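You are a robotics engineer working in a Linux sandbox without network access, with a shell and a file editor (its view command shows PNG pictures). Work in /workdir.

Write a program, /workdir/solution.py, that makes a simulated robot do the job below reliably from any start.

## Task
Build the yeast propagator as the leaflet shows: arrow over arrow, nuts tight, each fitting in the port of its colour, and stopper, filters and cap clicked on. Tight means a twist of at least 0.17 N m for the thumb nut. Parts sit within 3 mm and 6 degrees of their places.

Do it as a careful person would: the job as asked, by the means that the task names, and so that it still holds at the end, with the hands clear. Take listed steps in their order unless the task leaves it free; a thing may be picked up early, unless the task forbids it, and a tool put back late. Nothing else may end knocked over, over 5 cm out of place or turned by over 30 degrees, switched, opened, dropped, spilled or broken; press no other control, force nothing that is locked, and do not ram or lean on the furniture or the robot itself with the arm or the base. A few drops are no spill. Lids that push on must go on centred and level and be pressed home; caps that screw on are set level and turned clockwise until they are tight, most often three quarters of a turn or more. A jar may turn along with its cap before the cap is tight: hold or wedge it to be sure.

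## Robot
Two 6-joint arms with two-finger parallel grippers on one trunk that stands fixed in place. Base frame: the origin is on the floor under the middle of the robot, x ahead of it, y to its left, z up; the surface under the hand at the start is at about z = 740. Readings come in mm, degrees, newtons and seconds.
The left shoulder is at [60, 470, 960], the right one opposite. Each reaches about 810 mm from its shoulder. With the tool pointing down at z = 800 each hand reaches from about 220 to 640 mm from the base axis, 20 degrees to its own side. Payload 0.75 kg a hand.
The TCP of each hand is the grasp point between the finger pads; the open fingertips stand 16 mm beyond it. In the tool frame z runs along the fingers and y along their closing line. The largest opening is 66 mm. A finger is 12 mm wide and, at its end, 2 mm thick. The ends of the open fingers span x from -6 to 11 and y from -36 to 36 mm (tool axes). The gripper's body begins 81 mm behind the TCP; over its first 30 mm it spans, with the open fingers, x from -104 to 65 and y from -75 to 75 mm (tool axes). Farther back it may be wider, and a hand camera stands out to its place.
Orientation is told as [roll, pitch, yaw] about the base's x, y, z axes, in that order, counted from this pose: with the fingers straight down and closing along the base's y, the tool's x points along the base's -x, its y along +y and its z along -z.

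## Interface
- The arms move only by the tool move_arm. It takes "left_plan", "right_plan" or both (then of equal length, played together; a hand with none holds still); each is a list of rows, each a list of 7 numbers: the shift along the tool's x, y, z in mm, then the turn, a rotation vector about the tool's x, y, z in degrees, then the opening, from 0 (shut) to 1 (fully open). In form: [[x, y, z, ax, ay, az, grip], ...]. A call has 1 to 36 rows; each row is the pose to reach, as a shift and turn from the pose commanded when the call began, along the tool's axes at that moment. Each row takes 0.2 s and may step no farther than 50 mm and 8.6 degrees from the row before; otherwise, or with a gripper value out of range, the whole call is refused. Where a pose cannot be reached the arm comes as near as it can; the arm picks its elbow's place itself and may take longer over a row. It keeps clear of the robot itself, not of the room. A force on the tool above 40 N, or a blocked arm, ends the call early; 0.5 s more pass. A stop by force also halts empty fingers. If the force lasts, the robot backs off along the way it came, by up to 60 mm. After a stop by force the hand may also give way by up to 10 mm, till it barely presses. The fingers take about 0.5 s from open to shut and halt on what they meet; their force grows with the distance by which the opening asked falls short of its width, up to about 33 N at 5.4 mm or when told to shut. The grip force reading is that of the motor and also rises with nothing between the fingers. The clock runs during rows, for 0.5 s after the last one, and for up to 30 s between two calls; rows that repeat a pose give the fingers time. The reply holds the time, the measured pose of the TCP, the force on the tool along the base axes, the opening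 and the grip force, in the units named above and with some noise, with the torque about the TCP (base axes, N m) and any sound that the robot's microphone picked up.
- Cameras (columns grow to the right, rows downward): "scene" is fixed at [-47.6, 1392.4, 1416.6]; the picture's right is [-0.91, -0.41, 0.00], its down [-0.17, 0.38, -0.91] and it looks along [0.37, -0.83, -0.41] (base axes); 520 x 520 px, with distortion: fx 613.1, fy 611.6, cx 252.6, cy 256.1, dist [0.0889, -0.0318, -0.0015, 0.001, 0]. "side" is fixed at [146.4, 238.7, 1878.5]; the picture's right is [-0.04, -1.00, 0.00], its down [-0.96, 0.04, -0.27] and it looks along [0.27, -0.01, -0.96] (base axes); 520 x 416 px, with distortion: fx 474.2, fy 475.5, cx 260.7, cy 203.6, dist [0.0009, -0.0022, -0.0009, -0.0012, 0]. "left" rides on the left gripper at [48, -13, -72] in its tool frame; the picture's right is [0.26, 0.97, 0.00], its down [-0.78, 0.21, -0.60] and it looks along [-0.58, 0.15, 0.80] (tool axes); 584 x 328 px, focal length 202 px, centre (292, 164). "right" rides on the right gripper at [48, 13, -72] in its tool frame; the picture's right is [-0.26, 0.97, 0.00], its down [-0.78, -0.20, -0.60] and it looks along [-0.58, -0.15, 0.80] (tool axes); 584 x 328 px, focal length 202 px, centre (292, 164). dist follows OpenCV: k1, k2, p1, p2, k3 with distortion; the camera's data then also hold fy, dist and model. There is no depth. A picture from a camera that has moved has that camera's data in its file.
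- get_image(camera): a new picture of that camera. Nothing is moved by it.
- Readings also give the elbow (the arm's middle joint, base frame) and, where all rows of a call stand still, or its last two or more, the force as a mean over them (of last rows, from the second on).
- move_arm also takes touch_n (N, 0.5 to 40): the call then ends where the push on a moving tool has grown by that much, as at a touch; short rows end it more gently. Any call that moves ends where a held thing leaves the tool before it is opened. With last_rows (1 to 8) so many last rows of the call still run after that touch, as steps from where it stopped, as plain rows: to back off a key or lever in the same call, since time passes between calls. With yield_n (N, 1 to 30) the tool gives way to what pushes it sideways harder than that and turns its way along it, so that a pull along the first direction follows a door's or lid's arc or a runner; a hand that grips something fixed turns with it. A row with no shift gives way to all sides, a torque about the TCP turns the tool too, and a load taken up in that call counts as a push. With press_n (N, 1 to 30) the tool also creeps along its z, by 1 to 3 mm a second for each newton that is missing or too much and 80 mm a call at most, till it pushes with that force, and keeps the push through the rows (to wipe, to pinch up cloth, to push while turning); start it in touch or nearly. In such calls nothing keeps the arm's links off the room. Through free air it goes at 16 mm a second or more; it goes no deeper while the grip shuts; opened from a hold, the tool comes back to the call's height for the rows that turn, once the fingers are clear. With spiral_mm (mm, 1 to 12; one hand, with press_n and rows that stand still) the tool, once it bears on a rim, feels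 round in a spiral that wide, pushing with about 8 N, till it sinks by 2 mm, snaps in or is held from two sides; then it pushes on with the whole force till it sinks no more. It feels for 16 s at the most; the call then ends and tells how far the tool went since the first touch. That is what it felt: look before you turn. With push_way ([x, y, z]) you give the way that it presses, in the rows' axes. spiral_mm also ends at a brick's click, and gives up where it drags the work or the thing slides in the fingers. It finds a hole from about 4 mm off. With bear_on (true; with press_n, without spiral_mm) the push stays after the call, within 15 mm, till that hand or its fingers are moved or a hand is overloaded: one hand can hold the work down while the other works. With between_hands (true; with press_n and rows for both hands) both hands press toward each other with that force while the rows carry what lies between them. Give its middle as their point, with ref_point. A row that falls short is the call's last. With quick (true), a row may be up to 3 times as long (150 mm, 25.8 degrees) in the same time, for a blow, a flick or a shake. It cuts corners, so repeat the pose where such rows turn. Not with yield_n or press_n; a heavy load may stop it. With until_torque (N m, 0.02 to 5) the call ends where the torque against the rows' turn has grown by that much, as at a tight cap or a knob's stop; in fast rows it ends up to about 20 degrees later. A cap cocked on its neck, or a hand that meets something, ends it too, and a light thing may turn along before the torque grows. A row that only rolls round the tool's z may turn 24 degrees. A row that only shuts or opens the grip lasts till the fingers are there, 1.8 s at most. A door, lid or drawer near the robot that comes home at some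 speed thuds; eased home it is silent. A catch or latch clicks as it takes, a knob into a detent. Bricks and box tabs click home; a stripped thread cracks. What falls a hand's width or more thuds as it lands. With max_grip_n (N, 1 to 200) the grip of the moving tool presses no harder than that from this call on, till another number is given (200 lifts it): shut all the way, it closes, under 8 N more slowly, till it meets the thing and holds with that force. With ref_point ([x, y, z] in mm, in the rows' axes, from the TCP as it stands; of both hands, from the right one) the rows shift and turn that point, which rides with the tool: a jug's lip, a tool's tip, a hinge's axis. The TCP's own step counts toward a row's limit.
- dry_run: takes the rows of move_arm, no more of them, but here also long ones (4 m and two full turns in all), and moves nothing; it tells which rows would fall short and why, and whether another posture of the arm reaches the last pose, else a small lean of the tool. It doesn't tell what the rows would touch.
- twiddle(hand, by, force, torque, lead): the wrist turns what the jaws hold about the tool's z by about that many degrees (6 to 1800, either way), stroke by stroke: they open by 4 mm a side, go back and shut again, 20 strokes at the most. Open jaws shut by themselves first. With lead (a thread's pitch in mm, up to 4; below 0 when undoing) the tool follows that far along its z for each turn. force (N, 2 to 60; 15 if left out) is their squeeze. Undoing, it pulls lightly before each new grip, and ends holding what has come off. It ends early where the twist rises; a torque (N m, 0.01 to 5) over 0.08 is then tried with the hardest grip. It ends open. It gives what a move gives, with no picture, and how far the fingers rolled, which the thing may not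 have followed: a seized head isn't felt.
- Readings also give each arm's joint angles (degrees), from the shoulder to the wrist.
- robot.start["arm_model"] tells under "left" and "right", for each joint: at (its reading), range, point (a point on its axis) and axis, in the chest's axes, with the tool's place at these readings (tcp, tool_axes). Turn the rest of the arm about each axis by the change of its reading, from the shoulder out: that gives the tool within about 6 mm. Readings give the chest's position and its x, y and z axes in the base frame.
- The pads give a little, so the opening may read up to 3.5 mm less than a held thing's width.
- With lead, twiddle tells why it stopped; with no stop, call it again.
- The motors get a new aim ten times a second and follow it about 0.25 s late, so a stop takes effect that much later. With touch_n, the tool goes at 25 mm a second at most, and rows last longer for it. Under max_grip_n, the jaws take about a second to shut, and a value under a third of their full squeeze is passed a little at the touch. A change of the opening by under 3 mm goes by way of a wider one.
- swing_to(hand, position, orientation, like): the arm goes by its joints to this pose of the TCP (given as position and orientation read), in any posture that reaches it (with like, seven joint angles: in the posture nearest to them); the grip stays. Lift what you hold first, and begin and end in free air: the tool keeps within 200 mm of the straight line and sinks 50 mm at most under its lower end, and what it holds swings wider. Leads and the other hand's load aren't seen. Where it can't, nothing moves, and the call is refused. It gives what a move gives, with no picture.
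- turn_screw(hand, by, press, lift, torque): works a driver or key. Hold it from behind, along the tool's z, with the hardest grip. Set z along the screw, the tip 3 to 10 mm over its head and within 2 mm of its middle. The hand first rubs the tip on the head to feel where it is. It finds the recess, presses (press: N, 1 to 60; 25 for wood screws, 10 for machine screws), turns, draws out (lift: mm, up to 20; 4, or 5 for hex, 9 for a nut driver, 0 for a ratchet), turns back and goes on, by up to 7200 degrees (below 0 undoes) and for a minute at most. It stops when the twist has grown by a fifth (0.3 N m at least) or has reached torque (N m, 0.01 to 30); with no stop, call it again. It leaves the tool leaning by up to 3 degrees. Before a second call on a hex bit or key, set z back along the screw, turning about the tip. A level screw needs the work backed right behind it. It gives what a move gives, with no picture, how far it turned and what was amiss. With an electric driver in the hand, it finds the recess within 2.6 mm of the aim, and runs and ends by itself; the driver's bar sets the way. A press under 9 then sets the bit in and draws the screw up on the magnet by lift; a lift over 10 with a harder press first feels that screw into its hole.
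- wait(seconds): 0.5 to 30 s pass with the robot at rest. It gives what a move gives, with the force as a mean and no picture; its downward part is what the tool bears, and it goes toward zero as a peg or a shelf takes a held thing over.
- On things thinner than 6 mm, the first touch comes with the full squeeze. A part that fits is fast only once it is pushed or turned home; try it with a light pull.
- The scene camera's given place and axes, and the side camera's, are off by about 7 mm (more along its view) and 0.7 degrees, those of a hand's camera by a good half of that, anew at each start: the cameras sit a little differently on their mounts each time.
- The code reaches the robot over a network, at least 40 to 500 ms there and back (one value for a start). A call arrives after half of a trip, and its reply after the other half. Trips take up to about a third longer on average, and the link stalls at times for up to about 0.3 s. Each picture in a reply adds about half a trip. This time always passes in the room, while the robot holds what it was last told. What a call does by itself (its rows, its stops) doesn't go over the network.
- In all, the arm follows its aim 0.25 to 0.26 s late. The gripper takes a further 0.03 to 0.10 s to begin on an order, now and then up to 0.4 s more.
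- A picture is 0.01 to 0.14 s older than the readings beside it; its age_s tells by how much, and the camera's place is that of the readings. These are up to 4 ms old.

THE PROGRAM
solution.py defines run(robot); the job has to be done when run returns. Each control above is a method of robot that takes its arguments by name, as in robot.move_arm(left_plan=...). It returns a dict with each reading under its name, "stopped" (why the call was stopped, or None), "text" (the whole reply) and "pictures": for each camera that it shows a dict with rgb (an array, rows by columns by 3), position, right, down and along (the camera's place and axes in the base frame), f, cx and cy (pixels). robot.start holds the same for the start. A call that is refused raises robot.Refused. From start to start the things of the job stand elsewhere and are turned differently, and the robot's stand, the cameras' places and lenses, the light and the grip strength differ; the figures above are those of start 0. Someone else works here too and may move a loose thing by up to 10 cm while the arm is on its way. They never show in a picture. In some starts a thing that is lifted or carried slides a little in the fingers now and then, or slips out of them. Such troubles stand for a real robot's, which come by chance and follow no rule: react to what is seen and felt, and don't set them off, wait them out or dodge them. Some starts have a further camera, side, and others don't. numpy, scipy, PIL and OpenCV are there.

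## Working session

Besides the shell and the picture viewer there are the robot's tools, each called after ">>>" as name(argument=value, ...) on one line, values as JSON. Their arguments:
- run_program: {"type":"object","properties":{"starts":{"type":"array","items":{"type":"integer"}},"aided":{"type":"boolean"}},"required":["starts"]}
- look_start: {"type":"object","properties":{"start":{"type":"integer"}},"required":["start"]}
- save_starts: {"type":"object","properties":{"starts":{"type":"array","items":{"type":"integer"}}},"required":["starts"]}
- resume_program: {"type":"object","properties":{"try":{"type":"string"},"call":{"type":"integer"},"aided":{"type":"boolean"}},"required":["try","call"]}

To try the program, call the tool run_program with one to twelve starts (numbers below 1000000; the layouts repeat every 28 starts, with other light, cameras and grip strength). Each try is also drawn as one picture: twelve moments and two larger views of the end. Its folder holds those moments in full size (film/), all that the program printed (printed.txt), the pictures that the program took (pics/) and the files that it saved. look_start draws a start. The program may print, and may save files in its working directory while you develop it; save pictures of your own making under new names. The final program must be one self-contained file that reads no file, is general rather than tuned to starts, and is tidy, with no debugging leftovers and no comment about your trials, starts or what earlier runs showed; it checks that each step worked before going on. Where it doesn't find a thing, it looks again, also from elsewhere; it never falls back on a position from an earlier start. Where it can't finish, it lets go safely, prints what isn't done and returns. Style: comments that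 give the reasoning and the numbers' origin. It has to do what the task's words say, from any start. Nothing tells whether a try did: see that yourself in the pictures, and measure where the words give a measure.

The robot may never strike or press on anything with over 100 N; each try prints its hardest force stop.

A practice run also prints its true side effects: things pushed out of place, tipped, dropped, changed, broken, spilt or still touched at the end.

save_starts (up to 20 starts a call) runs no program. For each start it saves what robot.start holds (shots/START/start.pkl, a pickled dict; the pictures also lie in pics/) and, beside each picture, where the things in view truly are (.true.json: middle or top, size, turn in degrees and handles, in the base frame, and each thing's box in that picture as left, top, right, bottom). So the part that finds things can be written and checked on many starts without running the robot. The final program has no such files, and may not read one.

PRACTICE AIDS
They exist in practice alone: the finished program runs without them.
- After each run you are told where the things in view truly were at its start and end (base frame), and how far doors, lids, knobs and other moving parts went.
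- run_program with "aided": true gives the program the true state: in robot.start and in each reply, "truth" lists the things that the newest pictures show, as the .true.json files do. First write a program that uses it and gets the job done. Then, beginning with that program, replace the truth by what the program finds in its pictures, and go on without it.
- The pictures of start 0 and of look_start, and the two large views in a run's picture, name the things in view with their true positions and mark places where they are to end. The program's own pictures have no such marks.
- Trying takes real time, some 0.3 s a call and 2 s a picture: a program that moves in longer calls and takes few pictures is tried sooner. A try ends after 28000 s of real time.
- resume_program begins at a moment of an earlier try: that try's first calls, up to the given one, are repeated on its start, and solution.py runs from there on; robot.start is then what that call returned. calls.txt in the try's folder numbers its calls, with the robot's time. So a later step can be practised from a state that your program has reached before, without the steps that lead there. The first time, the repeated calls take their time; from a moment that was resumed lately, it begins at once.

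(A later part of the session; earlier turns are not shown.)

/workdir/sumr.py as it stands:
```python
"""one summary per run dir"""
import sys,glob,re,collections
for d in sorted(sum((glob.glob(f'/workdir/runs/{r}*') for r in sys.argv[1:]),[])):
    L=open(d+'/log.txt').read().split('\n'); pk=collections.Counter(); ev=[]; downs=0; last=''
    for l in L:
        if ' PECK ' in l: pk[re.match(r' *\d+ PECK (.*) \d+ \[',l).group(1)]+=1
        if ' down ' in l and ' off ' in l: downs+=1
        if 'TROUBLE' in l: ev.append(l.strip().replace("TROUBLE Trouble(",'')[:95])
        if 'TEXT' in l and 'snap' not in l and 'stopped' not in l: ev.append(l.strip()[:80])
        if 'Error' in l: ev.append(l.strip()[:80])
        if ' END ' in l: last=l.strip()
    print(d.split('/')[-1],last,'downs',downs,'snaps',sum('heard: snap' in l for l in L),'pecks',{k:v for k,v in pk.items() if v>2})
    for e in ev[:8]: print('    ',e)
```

>>> run_program(starts=[32,33,34,35,36,37,38,39])

```text
start 32: the program ran to its end; ended at 2298 s after 1187 calls; force stops 0; side effects: none; picture: runs/038_start32/film.png
truly, at the start (base frame, mm): propagator stand middle [490.0, 250.0, 821.0], turned -90.0 degrees; culture vessel middle [347.0, 458.0, 792.0], turned -85.0 degrees; baffle cage middle [347.0, 80.0, 782.0], turned -90.0 degrees; impeller middle [298.0, -30.0, 754.0], turned -113.0 degrees; impeller middle [280.0, -135.0, 754.0], turned -90.0 degrees; vessel gasket middle [341.0, 664.0, 746.0], turned -85.0 degrees; head plate middle [537.0, 556.0, 754.0], turned -91.0 degrees; acidity probe middle [564.0, 88.0, 820.0], turned -86.0 degrees; oxygen probe middle [568.0, 42.0, 820.0], turned -86.0 degrees; temperature probe middle [571.0, -4.0, 820.0], turned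 -86.0 degrees; air pipe middle [575.0, -50.0, 815.0], turned -86.0 degrees; sample pipe middle [578.0, -96.0, 815.0], turned -86.0 degrees; exhaust condenser middle [582.0, -141.0, 867.0], turned -86.0 degrees; thumb nut middle [394.0, -45.0, 752.0], turned -2.0 degrees; thumb nut middle [337.0, -105.0, 752.0], turned 23.0 degrees; thumb nut middle [396.0, -135.0, 752.0], turned -29.0 degrees
truly, at the end (base frame, mm): propagator stand middle [490.0, 250.0, 821.0], turned -90.0 degrees; culture vessel middle [491.0, 251.0, 826.0], turned -115.0 degrees; baffle cage middle [490.0, 251.0, 821.0], turned -90.0 degrees; impeller middle [490.0, 251.0, 833.0], turned -90.0 degrees; impeller middle [490.0, 251.0, 805.0], turned -30.0 degrees; vessel gasket middle [490.0, 251.0, 877.0], turned -155.0 degrees; head plate middle [489.0, 250.0, 897.0], turned -90.0 degrees; acidity probe middle [527.0, 271.0, 869.0], turned -60.0 degrees; oxygen probe middle [527.0, 229.0, 869.0], turned 31.0 degrees; temperature probe middle [490.0, 207.0, 869.0], turned 43.0 degrees; air pipe middle [490.0, 293.0, 864.0], turned 59.0 degrees; sample pipe middle [452.0, 229.0, 864.0], turned 70.0 degrees; exhaust condenser middle [489.0, 250.0, 930.0], turned 40.0 degrees; thumb nut middle [573.0, 250.0, 901.0], turned -23.0 degrees; thumb nut middle [443.0, 318.0, 901.0], turned -29.0 degrees; thumb nut middle [443.0, 182.0, 901.0], turned -41.0 degrees
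The propagator is built.

start 33: the program ran to its end; ended at 1246 s after 775 calls; force stops 0; side effects: none; picture: runs/038_start33/film.png
truly, at the start (base frame, mm): propagator stand middle [527.0, 230.0, 821.0], turned -86.0 degrees; culture vessel middle [347.0, 458.0, 792.0], turned -97.0 degrees; baffle cage middle [333.0, 118.0, 782.0], turned -80.0 degrees; impeller middle [285.0, -53.0, 754.0], turned -98.0 degrees; impeller middle [332.0, -165.0, 754.0], turned -79.0 degrees; vessel gasket middle [331.0, 650.0, 746.0], turned -91.0 degrees; head plate middle [548.0, 535.0, 754.0], turned -93.0 degrees; acidity probe middle [607.0, 70.0, 820.0], turned -95.0 degrees; oxygen probe middle [603.0, 24.0, 820.0], turned -95.0 degrees; temperature probe middle [599.0, -22.0, 820.0], turned -95.0 degrees; air pipe middle [595.0, -68.0, 815.0], turned -95.0 degrees; sample pipe middle [591.0, -113.0, 815.0], turned -95.0 degrees; exhaust condenser middle [586.0, -159.0, 867.0], turned -95.0 degrees; thumb nut middle [367.0, -36.0, 752.0], turned -38.0 degrees; thumb nut middle [418.0, -10.0, 752.0], turned 15.0 degrees; thumb nut middle [407.0, -81.0, 752.0], turned 0.0 degrees
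truly, at the end (base frame, mm): propagator stand middle [528.0, 231.0, 821.0], turned -86.0 degrees; culture vessel middle [529.0, 231.0, 826.0], turned -123.0 degrees; baffle cage middle [530.0, 230.0, 821.0], turned -86.0 degrees; impeller middle [530.0, 230.0, 805.0], turned -86.0 degrees; impeller middle [529.0, 230.0, 833.0], turned -26.0 degrees; vessel gasket middle [528.0, 230.0, 877.0], turned -168.0 degrees; head plate middle [529.0, 231.0, 897.0], turned -87.0 degrees; acidity probe middle [607.0, 70.0, 820.0], turned -95.0 degrees; oxygen probe middle [603.0, 24.0, 820.0], turned -95.0 degrees; temperature probe middle [599.0, -22.0, 820.0], turned -95.0 degrees; air pipe middle [294.0, 30.0, 805.0], turned -51.0 degrees; sample pipe middle [493.0, 208.0, 864.0], turned 74.0 degrees; exhaust condenser middle [586.0, -159.0, 867.0], turned -95.0 degrees; thumb nut middle [611.0, 237.0, 901.0], turned -40.0 degrees; thumb nut middle [476.0, 296.0, 901.0], turned 6.0 degrees; thumb nut middle [485.0, 160.0, 901.0], turned -9.0 degrees
the fingers closed to 16.5 mm on the air pipe; trying again
Stopped, since the right arm fell short of its goal. Not done: air pipe, temperature probe, oxygen probe, acidity probe, condenser, cap, air filter, exhaust filter

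start 34: the program ran to its end; ended at 1897 s after 1040 calls; force stops 0; side effects: none; picture: runs/038_start34/film.png
truly, at the start (base frame, mm): propagator stand middle [537.0, 240.0, 821.0], turned -89.0 degrees; culture vessel middle [351.0, 445.0, 792.0], turned -97.0 degrees; baffle cage middle [353.0, 87.0, 782.0], turned -90.0 degrees; impeller middle [287.0, -39.0, 754.0], turned -84.0 degrees; impeller middle [302.0, -148.0, 754.0], turned -55.0 degrees; vessel gasket middle [357.0, 640.0, 746.0], turned -91.0 degrees; head plate middle [544.0, 549.0, 754.0], turned -87.0 degrees; acidity probe middle [561.0, 73.0, 820.0], turned -73.0 degrees; oxygen probe middle [575.0, 29.0, 820.0], turned -73.0 degrees; temperature probe middle [589.0, -15.0, 820.0], turned -73.0 degrees; air pipe middle [603.0, -59.0, 815.0], turned -73.0 degrees; sample pipe middle [616.0, -102.0, 815.0], turned -73.0 degrees; exhaust condenser middle [630.0, -146.0, 867.0], turned -73.0 degrees; thumb nut middle [386.0, -23.0, 752.0], turned 14.0 degrees; thumb nut middle [409.0, -90.0, 752.0], turned 6.0 degrees; thumb nut middle [490.0, -186.0, 752.0], turned 7.0 degrees
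truly, at the end (base frame, mm): propagator stand middle [538.0, 241.0, 821.0], turned -89.0 degrees; culture vessel middle [538.0, 241.0, 826.0], turned -126.0 degrees; baffle cage middle [539.0, 241.0, 821.0], turned -89.0 degrees; impeller middle [539.0, 241.0, 805.0], turned -29.0 degrees; impeller middle [540.0, 241.0, 833.0], turned -29.0 degrees; vessel gasket middle [537.0, 242.0, 877.0], turned -148.0 degrees; head plate middle [538.0, 242.0, 897.0], turned -89.0 degrees; acidity probe middle [575.0, 264.0, 869.0], turned -61.0 degrees; oxygen probe middle [576.0, 221.0, 869.0], turned 60.0 degrees; temperature probe middle [538.0, 199.0, 869.0], turned 30.0 degrees; air pipe middle [538.0, 285.0, 864.0], turned 40.0 degrees; sample pipe middle [501.0, 220.0, 864.0], turned 71.0 degrees; exhaust condenser middle [297.0, 28.0, 781.0], turned 39.0 degrees; thumb nut middle [491.0, 173.0, 901.0], turned -3.0 degrees; thumb nut middle [621.0, 243.0, 901.0], turned -4.0 degrees; thumb nut middle [489.0, 309.0, 901.0], turned 48.0 degrees
the right arm fell short of its goal; trying again
the right arm fell short of its goal; trying again
the right arm fell short of its goal; trying again
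the right arm fell short of its goal; trying again
Stopped, since the right arm fell short of its goal. Not done: condenser, cap, air filter, exhaust filter

start 35: the program ran to its end; ended at 1886 s after 1298 calls; force stops 0; side effects: none; picture: runs/038_start35/film.png
truly, at the start (base frame, mm): propagator stand middle [490.0, 150.0, 821.0], turned -90.0 degrees; culture vessel middle [341.0, 338.0, 792.0], turned -92.0 degrees; baffle cage middle [347.0, -20.0, 782.0], turned -90.0 degrees; impeller middle [309.0, -135.0, 754.0], turned -108.0 degrees; impeller middle [309.0, -224.0, 754.0], turned -72.0 degrees; vessel gasket middle [328.0, 544.0, 746.0], turned -91.0 degrees; head plate middle [547.0, 435.0, 754.0], turned -83.0 degrees; acidity probe middle [656.0, -35.0, 820.0], turned -102.0 degrees; oxygen probe middle [647.0, -80.0, 820.0], turned -102.0 degrees; temperature probe middle [637.0, -125.0, 820.0], turned -102.0 degrees; air pipe middle [628.0, -170.0, 815.0], turned -102.0 degrees; sample pipe middle [618.0, -215.0, 815.0], turned -102.0 degrees; exhaust condenser middle [609.0, -260.0, 867.0], turned -102.0 degrees; thumb nut middle [390.0, -146.0, 752.0], turned 1.0 degrees; thumb nut middle [368.0, -201.0, 752.0], turned 17.0 degrees; thumb nut middle [353.0, -290.0, 752.0], turned -31.0 degrees
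truly, at the end (base frame, mm): propagator stand middle [489.0, 153.0, 821.0], turned -90.0 degrees; culture vessel middle [489.0, 152.0, 826.0], turned -113.0 degrees; baffle cage middle [488.0, 151.0, 821.0], turned -90.0 degrees; impeller middle [488.0, 151.0, 805.0], turned -90.0 degrees; impeller middle [488.0, 151.0, 833.0], turned -30.0 degrees; vessel gasket middle [489.0, 151.0, 877.0], turned -152.0 degrees; head plate middle [489.0, 153.0, 897.0], turned -90.0 degrees; acidity probe middle [526.0, 174.0, 869.0], turned 31.0 degrees; oxygen probe middle [526.0, 132.0, 869.0], turned 20.0 degrees; temperature probe middle [489.0, 110.0, 869.0], turned 20.0 degrees; air pipe middle [488.0, 196.0, 864.0], turned 30.0 degrees; sample pipe middle [451.0, 132.0, 864.0], turned 61.0 degrees; exhaust condenser middle [488.0, 153.0, 930.0], turned 30.0 degrees; thumb nut middle [442.0, 84.0, 901.0], turned -15.0 degrees; thumb nut middle [441.0, 220.0, 901.0], turned 21.0 degrees; thumb nut middle [572.0, 153.0, 901.0], turned -57.0 degrees
the air filter is not where it was; trying again
The propagator is built.

start 36: the program ran to its end; ended at 1019 s after 741 calls; force stops 5, the hardest at 40 N; side effects: yp head is still touched; picture: runs/038_start36/film.png
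truly, at the start (base frame, mm): propagator stand middle [522.0, 145.0, 821.0], turned -92.0 degrees; culture vessel middle [370.0, 364.0, 792.0], turned -90.0 degrees; baffle cage middle [335.0, -11.0, 782.0], turned -93.0 degrees; impeller middle [316.0, -123.0, 754.0], turned -90.0 degrees; impeller middle [295.0, -259.0, 754.0], turned -87.0 degrees; vessel gasket middle [354.0, 573.0, 746.0], turned -105.0 degrees; head plate middle [559.0, 429.0, 754.0], turned -92.0 degrees; acidity probe middle [648.0, -17.0, 820.0], turned -93.0 degrees; oxygen probe middle [646.0, -63.0, 820.0], turned -93.0 degrees; temperature probe middle [643.0, -109.0, 820.0], turned -93.0 degrees; air pipe middle [641.0, -155.0, 815.0], turned -93.0 degrees; sample pipe middle [639.0, -201.0, 815.0], turned -93.0 degrees; exhaust condenser middle [636.0, -247.0, 867.0], turned -93.0 degrees; thumb nut middle [402.0, -111.0, 752.0], turned -4.0 degrees; thumb nut middle [401.0, -212.0, 752.0], turned -27.0 degrees; thumb nut middle [385.0, -272.0, 752.0], turned 18.0 degrees
truly, at the end (base frame, mm): propagator stand middle [522.0, 145.0, 821.0], turned -92.0 degrees; culture vessel middle [522.0, 145.0, 826.0], turned -90.0 degrees; baffle cage middle [523.0, 144.0, 821.0], turned -92.0 degrees; impeller middle [523.0, 143.0, 805.0], turned -32.0 degrees; impeller middle [523.0, 143.0, 833.0], turned -32.0 degrees; vessel gasket middle [522.0, 144.0, 877.0], turned -155.0 degrees; head plate middle [276.0, 516.0, 1074.0], turned -63.0 degrees; acidity probe middle [648.0, -17.0, 820.0], turned -93.0 degrees; oxygen probe middle [646.0, -63.0, 820.0], turned -93.0 degrees; temperature probe middle [643.0, -109.0, 820.0], turned -93.0 degrees; air pipe middle [641.0, -155.0,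 815.0], turned -93.0 degrees; sample pipe middle [639.0, -201.0, 815.0], turned -93.0 degrees; exhaust condenser middle [636.0, -247.0, 867.0], turned -93.0 degrees; thumb nut middle [402.0, -111.0, 752.0], turned -4.0 degrees; thumb nut middle [401.0, -212.0, 752.0], turned -27.0 degrees; thumb nut middle [385.0, -272.0, 752.0], turned 18.0 degrees
the head plate does not enter; trying again
the head plate does not enter; trying again
the head plate does not enter; trying again
the left arm was stopped: stopped (left hand): the force on the tool passed its limit at 40 N (the readings are from after the stop); the commanded pose is now the measured one; trying again
the left arm was stopped: stopped in row 3 (left hand): the force on the tool passed its limit at 40 N (the readings are from after the stop); the commanded pose is now the measured one; trying again
While clearing up: the left arm was stopped: stopped in row 4 (left hand): the force on the tool passed its limit at 40 N (the readings are from after the stop); the commanded pose is now the measured one
the left arm was stopped: stopped in row 5 (left hand): the force on the tool passed its limit at 40 N (the readings are from after the stop); the commanded pose is now the measured one; trying again
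Stopped, since the left arm was stopped: stopped in row 4 (left hand): the force on the tool passed its limit at 40 N (the readings are from after the stop); the commanded pose is now the measured one. Not done: head plate, nut 1, nut 2, nut 3, tightening, stopper, sample pipe, air pipe, temperature probe, oxygen probe, acidity probe, condenser, cap, air filter, exhaust filter

start 37: the program ran to its end; ended at 1751 s after 1229 calls; force stops 0; side effects: none; picture: runs/038_start37/film.png
truly, at the start (base frame, mm): propagator stand middle [490.0, 150.0, 821.0], turned -90.0 degrees; culture vessel middle [351.0, 351.0, 792.0], turned -93.0 degrees; baffle cage middle [316.0, 53.0, 782.0], turned -89.0 degrees; impeller middle [321.0, -130.0, 754.0], turned -85.0 degrees; impeller middle [317.0, -200.0, 754.0], turned -92.0 degrees; vessel gasket middle [343.0, 530.0, 746.0], turned -89.0 degrees; head plate middle [548.0, 422.0, 754.0], turned -86.0 degrees; acidity probe middle [609.0, -2.0, 820.0], turned -86.0 degrees; oxygen probe middle [612.0, -48.0, 820.0], turned -86.0 degrees; temperature probe middle [615.0, -93.0, 820.0], turned -86.0 degrees; air pipe middle [618.0, -139.0, 815.0], turned -86.0 degrees; sample pipe middle [621.0, -185.0, 815.0], turned -86.0 degrees; exhaust condenser middle [624.0, -231.0, 867.0], turned -86.0 degrees; thumb nut middle [312.0, -59.0, 752.0], turned -8.0 degrees; thumb nut middle [413.0, -105.0, 752.0], turned -21.0 degrees; thumb nut middle [428.0, -173.0, 752.0], turned -18.0 degrees
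truly, at the end (base frame, mm): propagator stand middle [491.0, 151.0, 821.0], turned -90.0 degrees; culture vessel middle [491.0, 152.0, 826.0], turned -111.0 degrees; baffle cage middle [492.0, 152.0, 821.0], turned -90.0 degrees; impeller middle [492.0, 152.0, 805.0], turned -30.0 degrees; impeller middle [492.0, 151.0, 833.0], turned -30.0 degrees; vessel gasket middle [492.0, 152.0, 877.0], turned -148.0 degrees; head plate middle [491.0, 152.0, 897.0], turned -90.0 degrees; acidity probe middle [528.0, 173.0, 869.0], turned 49.0 degrees; oxygen probe middle [529.0, 130.0, 869.0], turned 60.0 degrees; temperature probe middle [491.0, 109.0, 869.0], turned 36.0 degrees; air pipe middle [491.0, 195.0, 864.0], turned 70.0 degrees; sample pipe middle [453.0, 130.0, 864.0], turned 59.0 degrees; exhaust condenser middle [491.0, 152.0, 930.0], turned 40.0 degrees; thumb nut middle [443.0, 219.0, 901.0], turned -2.0 degrees; thumb nut middle [444.0, 83.0, 901.0], turned -79.0 degrees; thumb nut middle [574.0, 151.0, 901.0], turned -17.0 degrees
the baffle cage is not where it was; trying again
The propagator is built.

start 38: the program ran to its end; ended at 2090 s after 1225 calls; force stops 0; side effects: none; picture: runs/038_start38/film.png
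truly, at the start (base frame, mm): propagator stand middle [490.0, 150.0, 821.0], turned -90.0 degrees; culture vessel middle [339.0, 350.0, 792.0], turned -97.0 degrees; baffle cage middle [333.0, -24.0, 782.0], turned -87.0 degrees; impeller middle [295.0, -165.0, 754.0], turned -89.0 degrees; impeller middle [320.0, -272.0, 754.0], turned -95.0 degrees; vessel gasket middle [345.0, 534.0, 746.0], turned -86.0 degrees; head plate middle [551.0, 380.0, 754.0], turned -97.0 degrees; acidity probe middle [652.0, -50.0, 820.0], turned -105.0 degrees; oxygen probe middle [640.0, -94.0, 820.0], turned -105.0 degrees; temperature probe middle [629.0, -139.0, 820.0], turned -105.0 degrees; air pipe middle [617.0, -183.0, 815.0], turned -105.0 degrees; sample pipe middle [605.0, -227.0, 815.0], turned -105.0 degrees; exhaust condenser middle [593.0, -272.0, 867.0], turned -105.0 degrees; thumb nut middle [382.0, -125.0, 752.0], turned -8.0 degrees; thumb nut middle [513.0, -180.0, 752.0], turned 8.0 degrees; thumb nut middle [391.0, -290.0, 752.0], turned -6.0 degrees
truly, at the end (base frame, mm): propagator stand middle [491.0, 151.0, 821.0], turned -91.0 degrees; culture vessel middle [491.0, 150.0, 826.0], turned -106.0 degrees; baffle cage middle [491.0, 151.0, 821.0], turned -92.0 degrees; impeller middle [490.0, 152.0, 805.0], turned -62.0 degrees; impeller middle [491.0, 151.0, 833.0], turned -61.0 degrees; vessel gasket middle [492.0, 150.0, 877.0], turned -146.0 degrees; head plate middle [492.0, 150.0, 897.0], turned -91.0 degrees; acidity probe middle [529.0, 171.0, 869.0], turned 29.0 degrees; oxygen probe middle [529.0, 128.0, 869.0], turned 17.0 degrees; temperature probe middle [491.0, 107.0, 869.0], turned 19.0 degrees; air pipe middle [492.0, 194.0, 864.0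], turned 28.0 degrees; sample pipe middle [454.0, 130.0, 864.0], turned 52.0 degrees; exhaust condenser middle [492.0, 150.0, 930.0], turned 30.0 degrees; thumb nut middle [443.0, 84.0, 901.0], turned -26.0 degrees; thumb nut middle [574.0, 150.0, 901.0], turned 31.0 degrees; thumb nut middle [445.0, 220.0, 901.0], turned 32.0 degrees
the vessel is not where it was; trying again
The propagator is built.

start 39: the program ran to its end; ended at 1755 s after 1102 calls; force stops 0; side effects: none; picture: runs/038_start39/film.png
truly, at the start (base frame, mm): propagator stand middle [535.0, 251.0, 821.0], turned -89.0 degrees; culture vessel middle [343.0, 428.0, 792.0], turned -84.0 degrees; baffle cage middle [336.0, 129.0, 782.0], turned -81.0 degrees; impeller middle [330.0, -49.0, 754.0], turned -100.0 degrees; impeller middle [330.0, -152.0, 754.0], turned -65.0 degrees; vessel gasket middle [335.0, 632.0, 746.0], turned -98.0 degrees; head plate middle [540.0, 557.0, 754.0], turned -86.0 degrees; acidity probe middle [565.0, 78.0, 820.0], turned -76.0 degrees; oxygen probe middle [576.0, 33.0, 820.0], turned -76.0 degrees; temperature probe middle [587.0, -11.0, 820.0], turned -76.0 degrees; air pipe middle [598.0, -56.0, 815.0], turned -76.0 degrees; sample pipe middle [609.0, -101.0, 815.0], turned -76.0 degrees; exhaust condenser middle [620.0, -145.0, 867.0], turned -76.0 degrees; thumb nut middle [403.0, -15.0, 752.0], turned 18.0 degrees; thumb nut middle [338.0, 15.0, 752.0], turned -5.0 degrees; thumb nut middle [424.0, -105.0, 752.0], turned -3.0 degrees
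truly, at the end (base frame, mm): propagator stand middle [536.0, 252.0, 821.0], turned -89.0 degrees; culture vessel middle [536.0, 251.0, 826.0], turned -104.0 degrees; baffle cage middle [536.0, 252.0, 821.0], turned -89.0 degrees; impeller middle [536.0, 251.0, 833.0], turned -30.0 degrees; impeller middle [536.0, 251.0, 805.0], turned -29.0 degrees; vessel gasket middle [536.0, 252.0, 877.0], turned -136.0 degrees; head plate middle [536.0, 252.0, 897.0], turned -90.0 degrees; acidity probe middle [573.0, 274.0, 869.0], turned -60.0 degrees; oxygen probe middle [574.0, 231.0, 869.0], turned 40.0 degrees; temperature probe middle [537.0, 209.0, 869.0], turned 41.0 degrees; air pipe middle [536.0, 295.0, 864.0], turned 39.0 degrees; sample pipe middle [499.0, 231.0, 864.0], turned 79.0 degrees; exhaust condenser middle [536.0, 252.0, 930.0], turned 50.0 degrees; thumb nut middle [619.0, 253.0, 901.0], turned -1.0 degrees; thumb nut middle [487.0, 320.0, 901.0], turned 6.0 degrees; thumb nut middle [489.0, 184.0, 901.0], turned -44.0 degrees
The propagator is built.
```

```bash
cd /workdir; python sumr.py 038
```

```text
038_start32 1156 END t 2297.70 real 4768 downs 148 snaps 4 pecks {}
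038_start33 767 END t 1246.30 real 3186 downs 76 snaps 1 pecks {'baffle cage': 3}
     753 'the fingers closed to 16.5 mm on the air pipe')
038_start34 1023 END t 1897.00 real 4372 downs 115 snaps 1 pecks {}
     993 TEXT move_arm right hand out of reach, approached as far as the arm can: row
     993 'the right arm fell short of its goal')
     996 TEXT move_arm right hand out of reach, approached as far as the arm can: row
     998 'the right arm fell short of its goal')
     1003 'the right arm fell short of its goal')
     1008 'the right arm fell short of its goal')
     1013 'the right arm fell short of its goal')
038_start35 1273 END t 1885.80 real 4601 downs 151 snaps 4 pecks {'vessel': 3}
     1167 'the air filter is not where it was')
038_start36 741 END t 1018.90 real 2121 downs 208 snaps 0 pecks {'head plate': 70}
     371 'the head plate does not enter')
     496 'the head plate does not enter')
     643 'the head plate does not enter')
     730 'the left arm was stopped: stopped (left hand): the force on the tool passed its limit at 4
     734 'the left arm was stopped: stopped in row 3 (left hand): the force on the tool passed its l
     737 'the left arm was stopped: stopped in row 5 (left hand): the force on the tool passed its l
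038_start37 1217 END t 1751.40 real 4202 downs 133 snaps 4 pecks {}
     82 'the baffle cage is not where it was')
038_start38 1210 END t 2089.70 real 4877 downs 131 snaps 4 pecks {'gasket': 3}
     46 'the vessel is not where it was')
038_start39 1085 END t 1754.70 real 4458 downs 123 snaps 4 pecks {}
```

```bash
cd /workdir; ls; wc -l src/*.py; ls runs | tail -20
```

```text
__pycache__
arm1.pkl
arm1.py
ba1.pkl
ba1.py
base.py
blobs0.py
build.py
cal.py
core.py
dv.py
ed.py
ef.py
exp1.py
exp2.py
exp3.py
exp4.py
exp5.py
exp6.py
exp7.py
exp8.py
exp9.py
harness.py
jd.py
kin.py
lay.py
lg
pics
plan.py
prep.pkl
prof.py
runs
shots
show.py
slide.py
solution.py
src
src_old1
start0
sumr.py
t1.py
t10.py
t11.py
t12.py
t13.py
t14.py
t15.py
t16.py
t17.py
t2.py
t20.py
t3.py
t4.py
t5.py
t6.py
t7.py
t8.py
t9.py
tipv.py
tools.py
tube.py
tune.py
v
whole.py
  128 src/a_geometry.py
  153 src/b_shapes.py
  317 src/c_estimate.py
   62 src/d_eye.py
  287 src/e_find.py
  200 src/f_arm.py
  210 src/g_rig.py
  213 src/h_hands.py
  301 src/i_job.py
 1871 total
029_start8
030_start8
031_start8
032_start8
033_start8
034_start8
035_start8
036_start8
037_start28
037_start29
037_start30
037_start31
038_start32
038_start33
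038_start34
038_start35
038_start36
038_start37
038_start38
038_start39
```

```bash
cd /workdir; cat src/a_geometry.py src/b_shapes.py
```

```text
"""Builds the yeast propagator of the leaflet with two soft arms and their hand cameras.

The arms' readings are off by several degrees, while the fits leave half a millimetre. So the
program first calibrates each arm against the parts themselves, and then keeps one estimate of
arms and parts that every further picture refines. Lengths are in mm, angles in degrees.
"""
import copy
import functools
import itertools

import cv2
import numpy as np
from scipy.optimize import nnls
from scipy.spatial import ConvexHull
from scipy.spatial.transform import Rotation

TABLE = 740.0
RAD = np.pi / 180
X, Y, Z = np.eye(3)
norm = np.linalg.norm
log = keep = lambda *a: None  # DEBUG


class Trouble(Exception):
    """A step did not work out; the text tells how."""


# ---------------------------------------------------------------------------- poses

def pose(at=(0, 0, 0), turn=(0, 0, 0)):
    """A 4 x 4 pose from a place and a rotation vector."""
    T = np.eye(4)
    T[:3, :3] = cv2.Rodrigues(np.asarray(turn, float) * RAD)[0]
    T[:3, 3] = at
    return T


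def spin(axis, angle):
    return pose(turn=axis * angle)


def inverse(T):
    out = np.eye(4)
    out[:3, :3] = T[:3, :3].T
    out[:3, 3] = -T[:3, 3] @ T[:3, :3]
    return out


def carry(T, points):
    return np.asarray(points, float) @ T[:3, :3].T + T[:3, 3]


def turn_of(T):
    return Rotation.from_matrix(T[:3, :3]).as_rotvec(degrees=True)


def placed(T, at):
    out = T.copy()
    out[:3, 3] = at
    return out


def shifted(T, by):
    return placed(T, T[:3, 3] + by)


def bearing(v):
    return np.arctan2(v[1], v[0]) / RAD


def polar(radius, angle, z=0.0):
    angle = np.asarray(angle, float) * RAD
    return np.stack(np.broadcast_arrays(radius * np.cos(angle), radius * np.sin(angle), z), -1)


def wrap(angle, period=360):
    return (angle + period / 2) % period - period / 2


def lean(T):
    """Angle between a pose's z axis and the vertical."""
    return np.arccos(np.clip(T[2, 2], -1, 1)) / RAD


# ---------------------------------------------------------------------------- kinematics

DOWN = spin(Y, 180)                    # the tool's orientation that reads [0, 0, 0]
UPPER_ARM = np.array([59.55, 0, 300])  # link lengths, from the joints' places in arm_model
FOREARM = 300.0
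HAND = 199.8
LOWEST = np.array([-170, -101, 5, -170, -101, -168.])    # the joints' ranges, less a margin
HIGHEST = np.array([170, 67.5, 175, 170, 122, 168.])


def hand(at, heading, tilt=0.0):
    """A tool pose with a level closing line. The fingers lean by tilt towards the heading."""
    return pose(at, Z * heading) @ spin(Y, -tilt) @ DOWN


def heading_of(T):
    return wrap(bearing(T[:3, 1]) - 90)


def forward(q):
    """Tool pose, joint axes and points on them for joint angles q, seen from the shoulder."""
    T, axes, points = np.eye(4), [], []
    links = (0 * Z, UPPER_ARM, FOREARM * Z, 0 * Z, 0 * Z, 0 * Z)
    for axis, angle, link in zip((Z, Y, Y, Z, Y, Z), q, (0 * Z,) + links):
        T = T @ pose(link, axis * angle)
        axes.append(T[:3, :3] @ axis)
        points.append(T[:3, 3])
    return T @ pose(HAND * Z), np.array(axes), np.array(points)


def backward(T, roll=0.0):
    """Joint angles for a tool pose seen from the shoulder, and the reach that is left over. Of the
    wrist's two postures it takes the one whose forearm roll is nearer to roll."""
    wrist = T[:3, 3] - HAND * T[:3, 2]
    upper, far = norm(UPPER_ARM), norm(wrist)
    crook = np.arctan2(UPPER_ARM[0], UPPER_ARM[2])
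    bend = np.arccos(np.clip((far ** 2 - upper ** 2 - FOREARM ** 2) / (2 * upper * FOREARM), -1, 1))
    shoulder = (np.arctan2(norm(wrist[:2]), wrist[2]) - crook
                - np.arctan2(FOREARM * np.sin(bend), upper + FOREARM * np.cos(bend)))
    q = [bearing(wrist), shoulder / RAD, (bend + crook) / RAD]
    rest = inverse(spin(Z, q[0]) @ spin(Y, q[1] + q[2])) @ T
    side = 1 if rest[:3, 2] @ polar(1, roll) >= 0 else -1
    q += [bearing(side * rest[:2, 2]), side * lean(rest), bearing(side * rest[2, :2] * (-1, 1))]
    return np.array(q), upper + FOREARM - far


# ---------------------------------------------------------------------------- shapes

def tube(radius, low, high, edges='', bore=0.0, at=(0, 0)):
    """An upright tube. Edges that show in pictures: top, bottom, inner top, inner foot, sides."""
    return (at[0], at[1], bore, radius, low, high), edges


def block(low, high, turn=0.0):
    return carry(spin(Z, turn), list(itertools.product(*zip(low, high))))


def around(make, count):
    """What make(angle) gives, for count equal angles."""
    return [item for k in range(count) for item in make(360 * k / count)]


def arrow(z):
    corners = [(-90.3, 0, z), (-75.3, 9, z), (-75.3, -9, z)]
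    return list(itertools.combinations(corners, 2))


class Shape:
    """Tubes and convex blocks that hide what lies behind them, and edges to fit to pictures."""
    GAP = 0.75      # spacing of the points on the edges

    def __init__(self, tubes=(), blocks=(), lines=(), clear=False):
        self.tubes = np.array([t for t, _ in tubes], float).reshape(-1, 6)
        self.planes = [np.unique(ConvexHull(b).equations.round(5), axis=0) for b in blocks]
        self.clear = clear
        rows = []       # point, tangent, count along the edge, signed radius on a side, edge number
        for (x, y, bore, radius, low, high), edges in tubes:
            centre = np.array([x, y, 0])
            for mark, r, z in (('t', radius, high), ('b', radius, low), ('i', bore, high), ('f', bore, low)):
                if mark in edges:
                    a = np.linspace(0, 360, int(2 * np.pi * r / self.GAP), endpoint=False)
                    self._edge(rows, centre + polar(r, a, z), polar(1, a + 90))
            for r in (radius, -radius) if 's' in edges else ():
                self._edge(rows, self._between(centre + low * Z, centre + high * Z), Z, r)
        for a, b in np.array(lines, float).reshape(-1, 2, 3):
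            self._edge(rows, self._between(a, b), (b - a) / norm(b - a))
        self.edges = np.vstack(rows) if rows else np.zeros((0, 9))
        skin = [np.array([x, y, 0]) + polar(radius, np.linspace(0, 360, 8 + int(radius * 1.3)), z)
                for x, y, _, radius, low, high in self.tubes
                for z in np.linspace(low, high, 2 + int((high - low) / 8))]
        for b in blocks:
            hull = ConvexHull(b)
            skin += [np.linspace(b[i], b[j], 2 + int(norm(b[i] - b[j]) / 6))
                     for face in hull.simplices for i, j in itertools.combinations(face, 2)]
        self.skin = np.unique(np.vstack(skin + [self.edges[::8, :3]]).round(1), axis=0)
        self.middle = (self.skin.min(0) + self.skin.max(0)) / 2
        self.size = norm(self.skin - self.middle, axis=1).max()

    def _between(self, a, b):
        """Points along a straight edge, short of its corners."""
        step = (b - a) / norm(b - a)
        return a + np.arange(1, norm(b - a) - 0.99, self.GAP)[:, None] * step

    @staticmethod
    def _edge(rows, points, tangent, side=0.0):
        part = np.zeros((len(points), 9))
        part[:, :3], part[:, 3:6], part[:, 6] = points, tangent, np.arange(len(points))
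        part[:, 7:] = side, len(rows)
        rows.append(part)

    def outline(self, eye, gap):
        """Edge points about gap apart, as seen from eye, with their tangents and edge numbers."""
        rows = self.edges[self.edges[:, 6] % max(1, round(gap / self.GAP)) == 0]
        away = eye[:2] - rows[:, :2]
        far = norm(away, axis=1) + 1e-9
        angle = np.arctan2(away[:, 1], away[:, 0]) + np.arccos(np.clip(rows[:, 7] / far, -1, 1))
        points = rows[:, :3] + polar(rows[:, 7], angle / RAD)
        keep = far > 1.5 * abs(rows[:, 7])
        return points[keep], rows[keep, 3:6], rows[keep, 8]

    def hides(self, eye, points, margin):
        """Which points lie behind the shape, grown by margin, as seen from eye."""
        rays = points - eye
        hidden = np.zeros(len(points), bool)
        if len(self.tubes):
            x, y, bore, radius, low, high = self.tubes[:1 if self.clear else None].T
            rise = rays[:, 2:] + 1e-9
            ends = np.clip([(low - margin - eye[2]) / rise, (high + margin - eye[2]) / rise], 0, 1)
            first, last = ends.min(0), ends.max(0)
            x, y = eye[0] - x, eye[1] - y
            a = (rays[:, :2] ** 2).sum(1, keepdims=True) + 1e-9
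            b = rays[:, :1] * x + rays[:, 1:2] * y
            nearest, at_first, at_last = (a * t * t + 2 * b * t + x * x + y * y
                                          for t in (np.clip(-b / a, first, last), first, last))
            in_bore = (bore > 0) & (np.maximum(at_first, at_last) < (bore - margin) ** 2)
            hidden |= ((last > first) & (nearest < (radius + margin) ** 2) & ~in_bore).any(1)
        for planes in self.planes:
            rate = rays @ planes[:, :3].T + 1e-12
            cross = (margin - planes[:, :3] @ eye - planes[:, 3]) / rate
            hidden |= (np.where(rate < 0, cross, 0).max(1).clip(0)
                       < np.where(rate > 0, cross, 1).min(1).clip(None, 1))
        return hidden

    def gaps(self, points):
        """Distances of points from the shape, too small rather than too large."""
        gaps = [(points @ p[:, :3].T + p[:, 3]).max(1) for p in self.planes]
        for x, y, bore, radius, low, high in self.tubes:
            r, z = norm(points[:, :2] - (x, y), axis=1), points[:, 2]
            gaps.append(np.max([r - radius, bore - r, z - high, low - z], axis=0))
        return np.min(gaps, axis=0)


# All sizes are measured in close-ups. Each part's origin is the middle of its lowest face; the x
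# axes of stand and head plate point away from their arrows.
STUDS = polar(83.1, [0, 125, -125])
PORTS = {colour: polar(43.1, angle) for colour, angle in dict(
    red=30, white=90, black=150, yellow=-150, green=-90, blue=-30).items()}
SLOT_PITCH = 46.0
RACK_TOP = 108.0

STAND = Shape([tube(100, 0, 32, 'tb'), tube(96, 32, 34), tube(72, 35.5, 45, 'tbf', bore=65.6)]
              + [tube(5, 36, 139.5, 's', at=s) for s in STUDS]
              + [tube(2.9, 139.5, 160, 's', at=s) for s in STUDS], lines=arrow(35.7))
VESSEL = Shape([tube(65, 0, 5, 'b'), tube(65, 5, 100, 'fs', bore=62), tube(69, 100, 105, 'i', bore=62)], clear=True)
CAGE = Shape([tube(60, 0, 4, 'ti', bore=52), tube(7.5, 0, 12), tube(4, 12, 76, 's')],
             around(lambda a: [block((52, -1, 4), (60, 1, 85), a)], 4),
             around(lambda a: [carry(spin(Z, a), [(9, y, 4), (51, y, 4)]) for y in (-3.7, 3.7)]
                    + [carry(spin(Z, a), [(60, 0, 10), (60, 0, 85)])], 4))
IMPELLER = Shape([tube(9, 0, 28, 'ti', bore=4.5)], around(lambda a: [block((9, -1, 0), (25.7, 1, 12), a)], 6),
                 around(lambda a: [carry(spin(Z, a), [(10, y, 12), (25.7, y, 12)]) for y in (-1, 1)]
                        + [carry(spin(Z, a), [(25.7, 0, 4), (25.7, 0, 12)])], 6))
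GASKET = Shape([tube(61.5, 0, 8, 'f', bore=57), tube(69, 8, 12, 'ti', bore=57)])
PLATE = Shape([tube(96, 0, 6.2, 'tb'), tube(14, 6.2, 28, 'ts', bore=8.2)]
              + [tube(11.4, 6.2, 14, 'tb', bore=6, at=p) for p in PORTS.values()]
              + [tube(3.5, 6, 6.2, 't', at=s) for s in STUDS], lines=arrow(6.2))
NUT = Shape([tube(7.5, 0, 10, 'sb'), tube(12.5, 10, 24.2, 'tbs')])
PROBE = Shape([tube(6, 0, 95, 's'), tube(8.9, 95, 125, 'ts'), tube(5, 125, 135, 'ts')])
PIPE = Shape([tube(3, 0, 80, 's'), tube(6, 86, 98), tube(8.9, 98, 120, 'ts'), tube(4, 120, 131, 'ts')])
CONDENSER = Shape([tube(8, 0, 22, 's'), tube(13.2, 22, 66, 's'), tube(13, 66, 72.4, 'tb'), tube(4, 72.4, 83, 'ts')])
STOPPER = Shape([tube(5.7, 0, 11, 's'), tube(8.6, 11, 25.8, 'tbs')])
EXHAUST_FILTER = Shape([tube(8.8, 0, 18, 's'), tube(19, 18, 24, 'tbs'), tube(3.5, 26, 33.3, 'ts')])
AIR_FILTER = Shape([tube(8.8, 0, 18, 's'), tube(15, 18, 24, 'tbs'), tube(3.3, 26, 33.3, 's')])
CAP = Shape([tube(8.2, 0, 19.2, 'tbs')])
RACK = Shape(blocks=[block((-27, -18, 96), (257, 18, RACK_TOP)), block((-27, -33, 0), (257, 33, 6))]
             + [block((x, -18, 6), (x + 5, 18, 96)) for x in (-27, 252)])

# The gripper in the tool's axes. A finger is a wedge whose inner face is y = 0 at its tip.
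FINGER = [np.array([(x, y, z) for xs, ys, z in (((-1.3, 8.4), (0, 2), 16), ((-22, 21), (5, 27), -46))
                    for x in xs for y in ys]), block((-24, 5, -81), (32, 42, -46))]
FINGERS = {side: Shape(blocks=[b * (1, side, 1) for b in FINGER]) for side in (1, -1)}
PALM = Shape(blocks=[block((-28, -75, -115), (32, 75, -78)), block((-30, -32, -240), (30, 32, -115)),
                     block((-111, -22, -138), (-28, 22, -90))])
LENS = Shape(blocks=[block((32, -32, -111), (68, 32, -64))])
OPEN = 65.9
# The outline of the open fingers, as the hand's own camera sees it.
FINGERTIPS = Shape(lines=[(np.array(line) + OPEN / 2 * Y) * (1, side, 1) for side in (1, -1) for line in (
    [(8.38, 1.95, 16), (14.47, 15.06, -14)], [(-1.31, 0, 16), (-11.87, 2.88, -14)], [(-1.31, 0, 16), (8.38, 0, 16)])])
```

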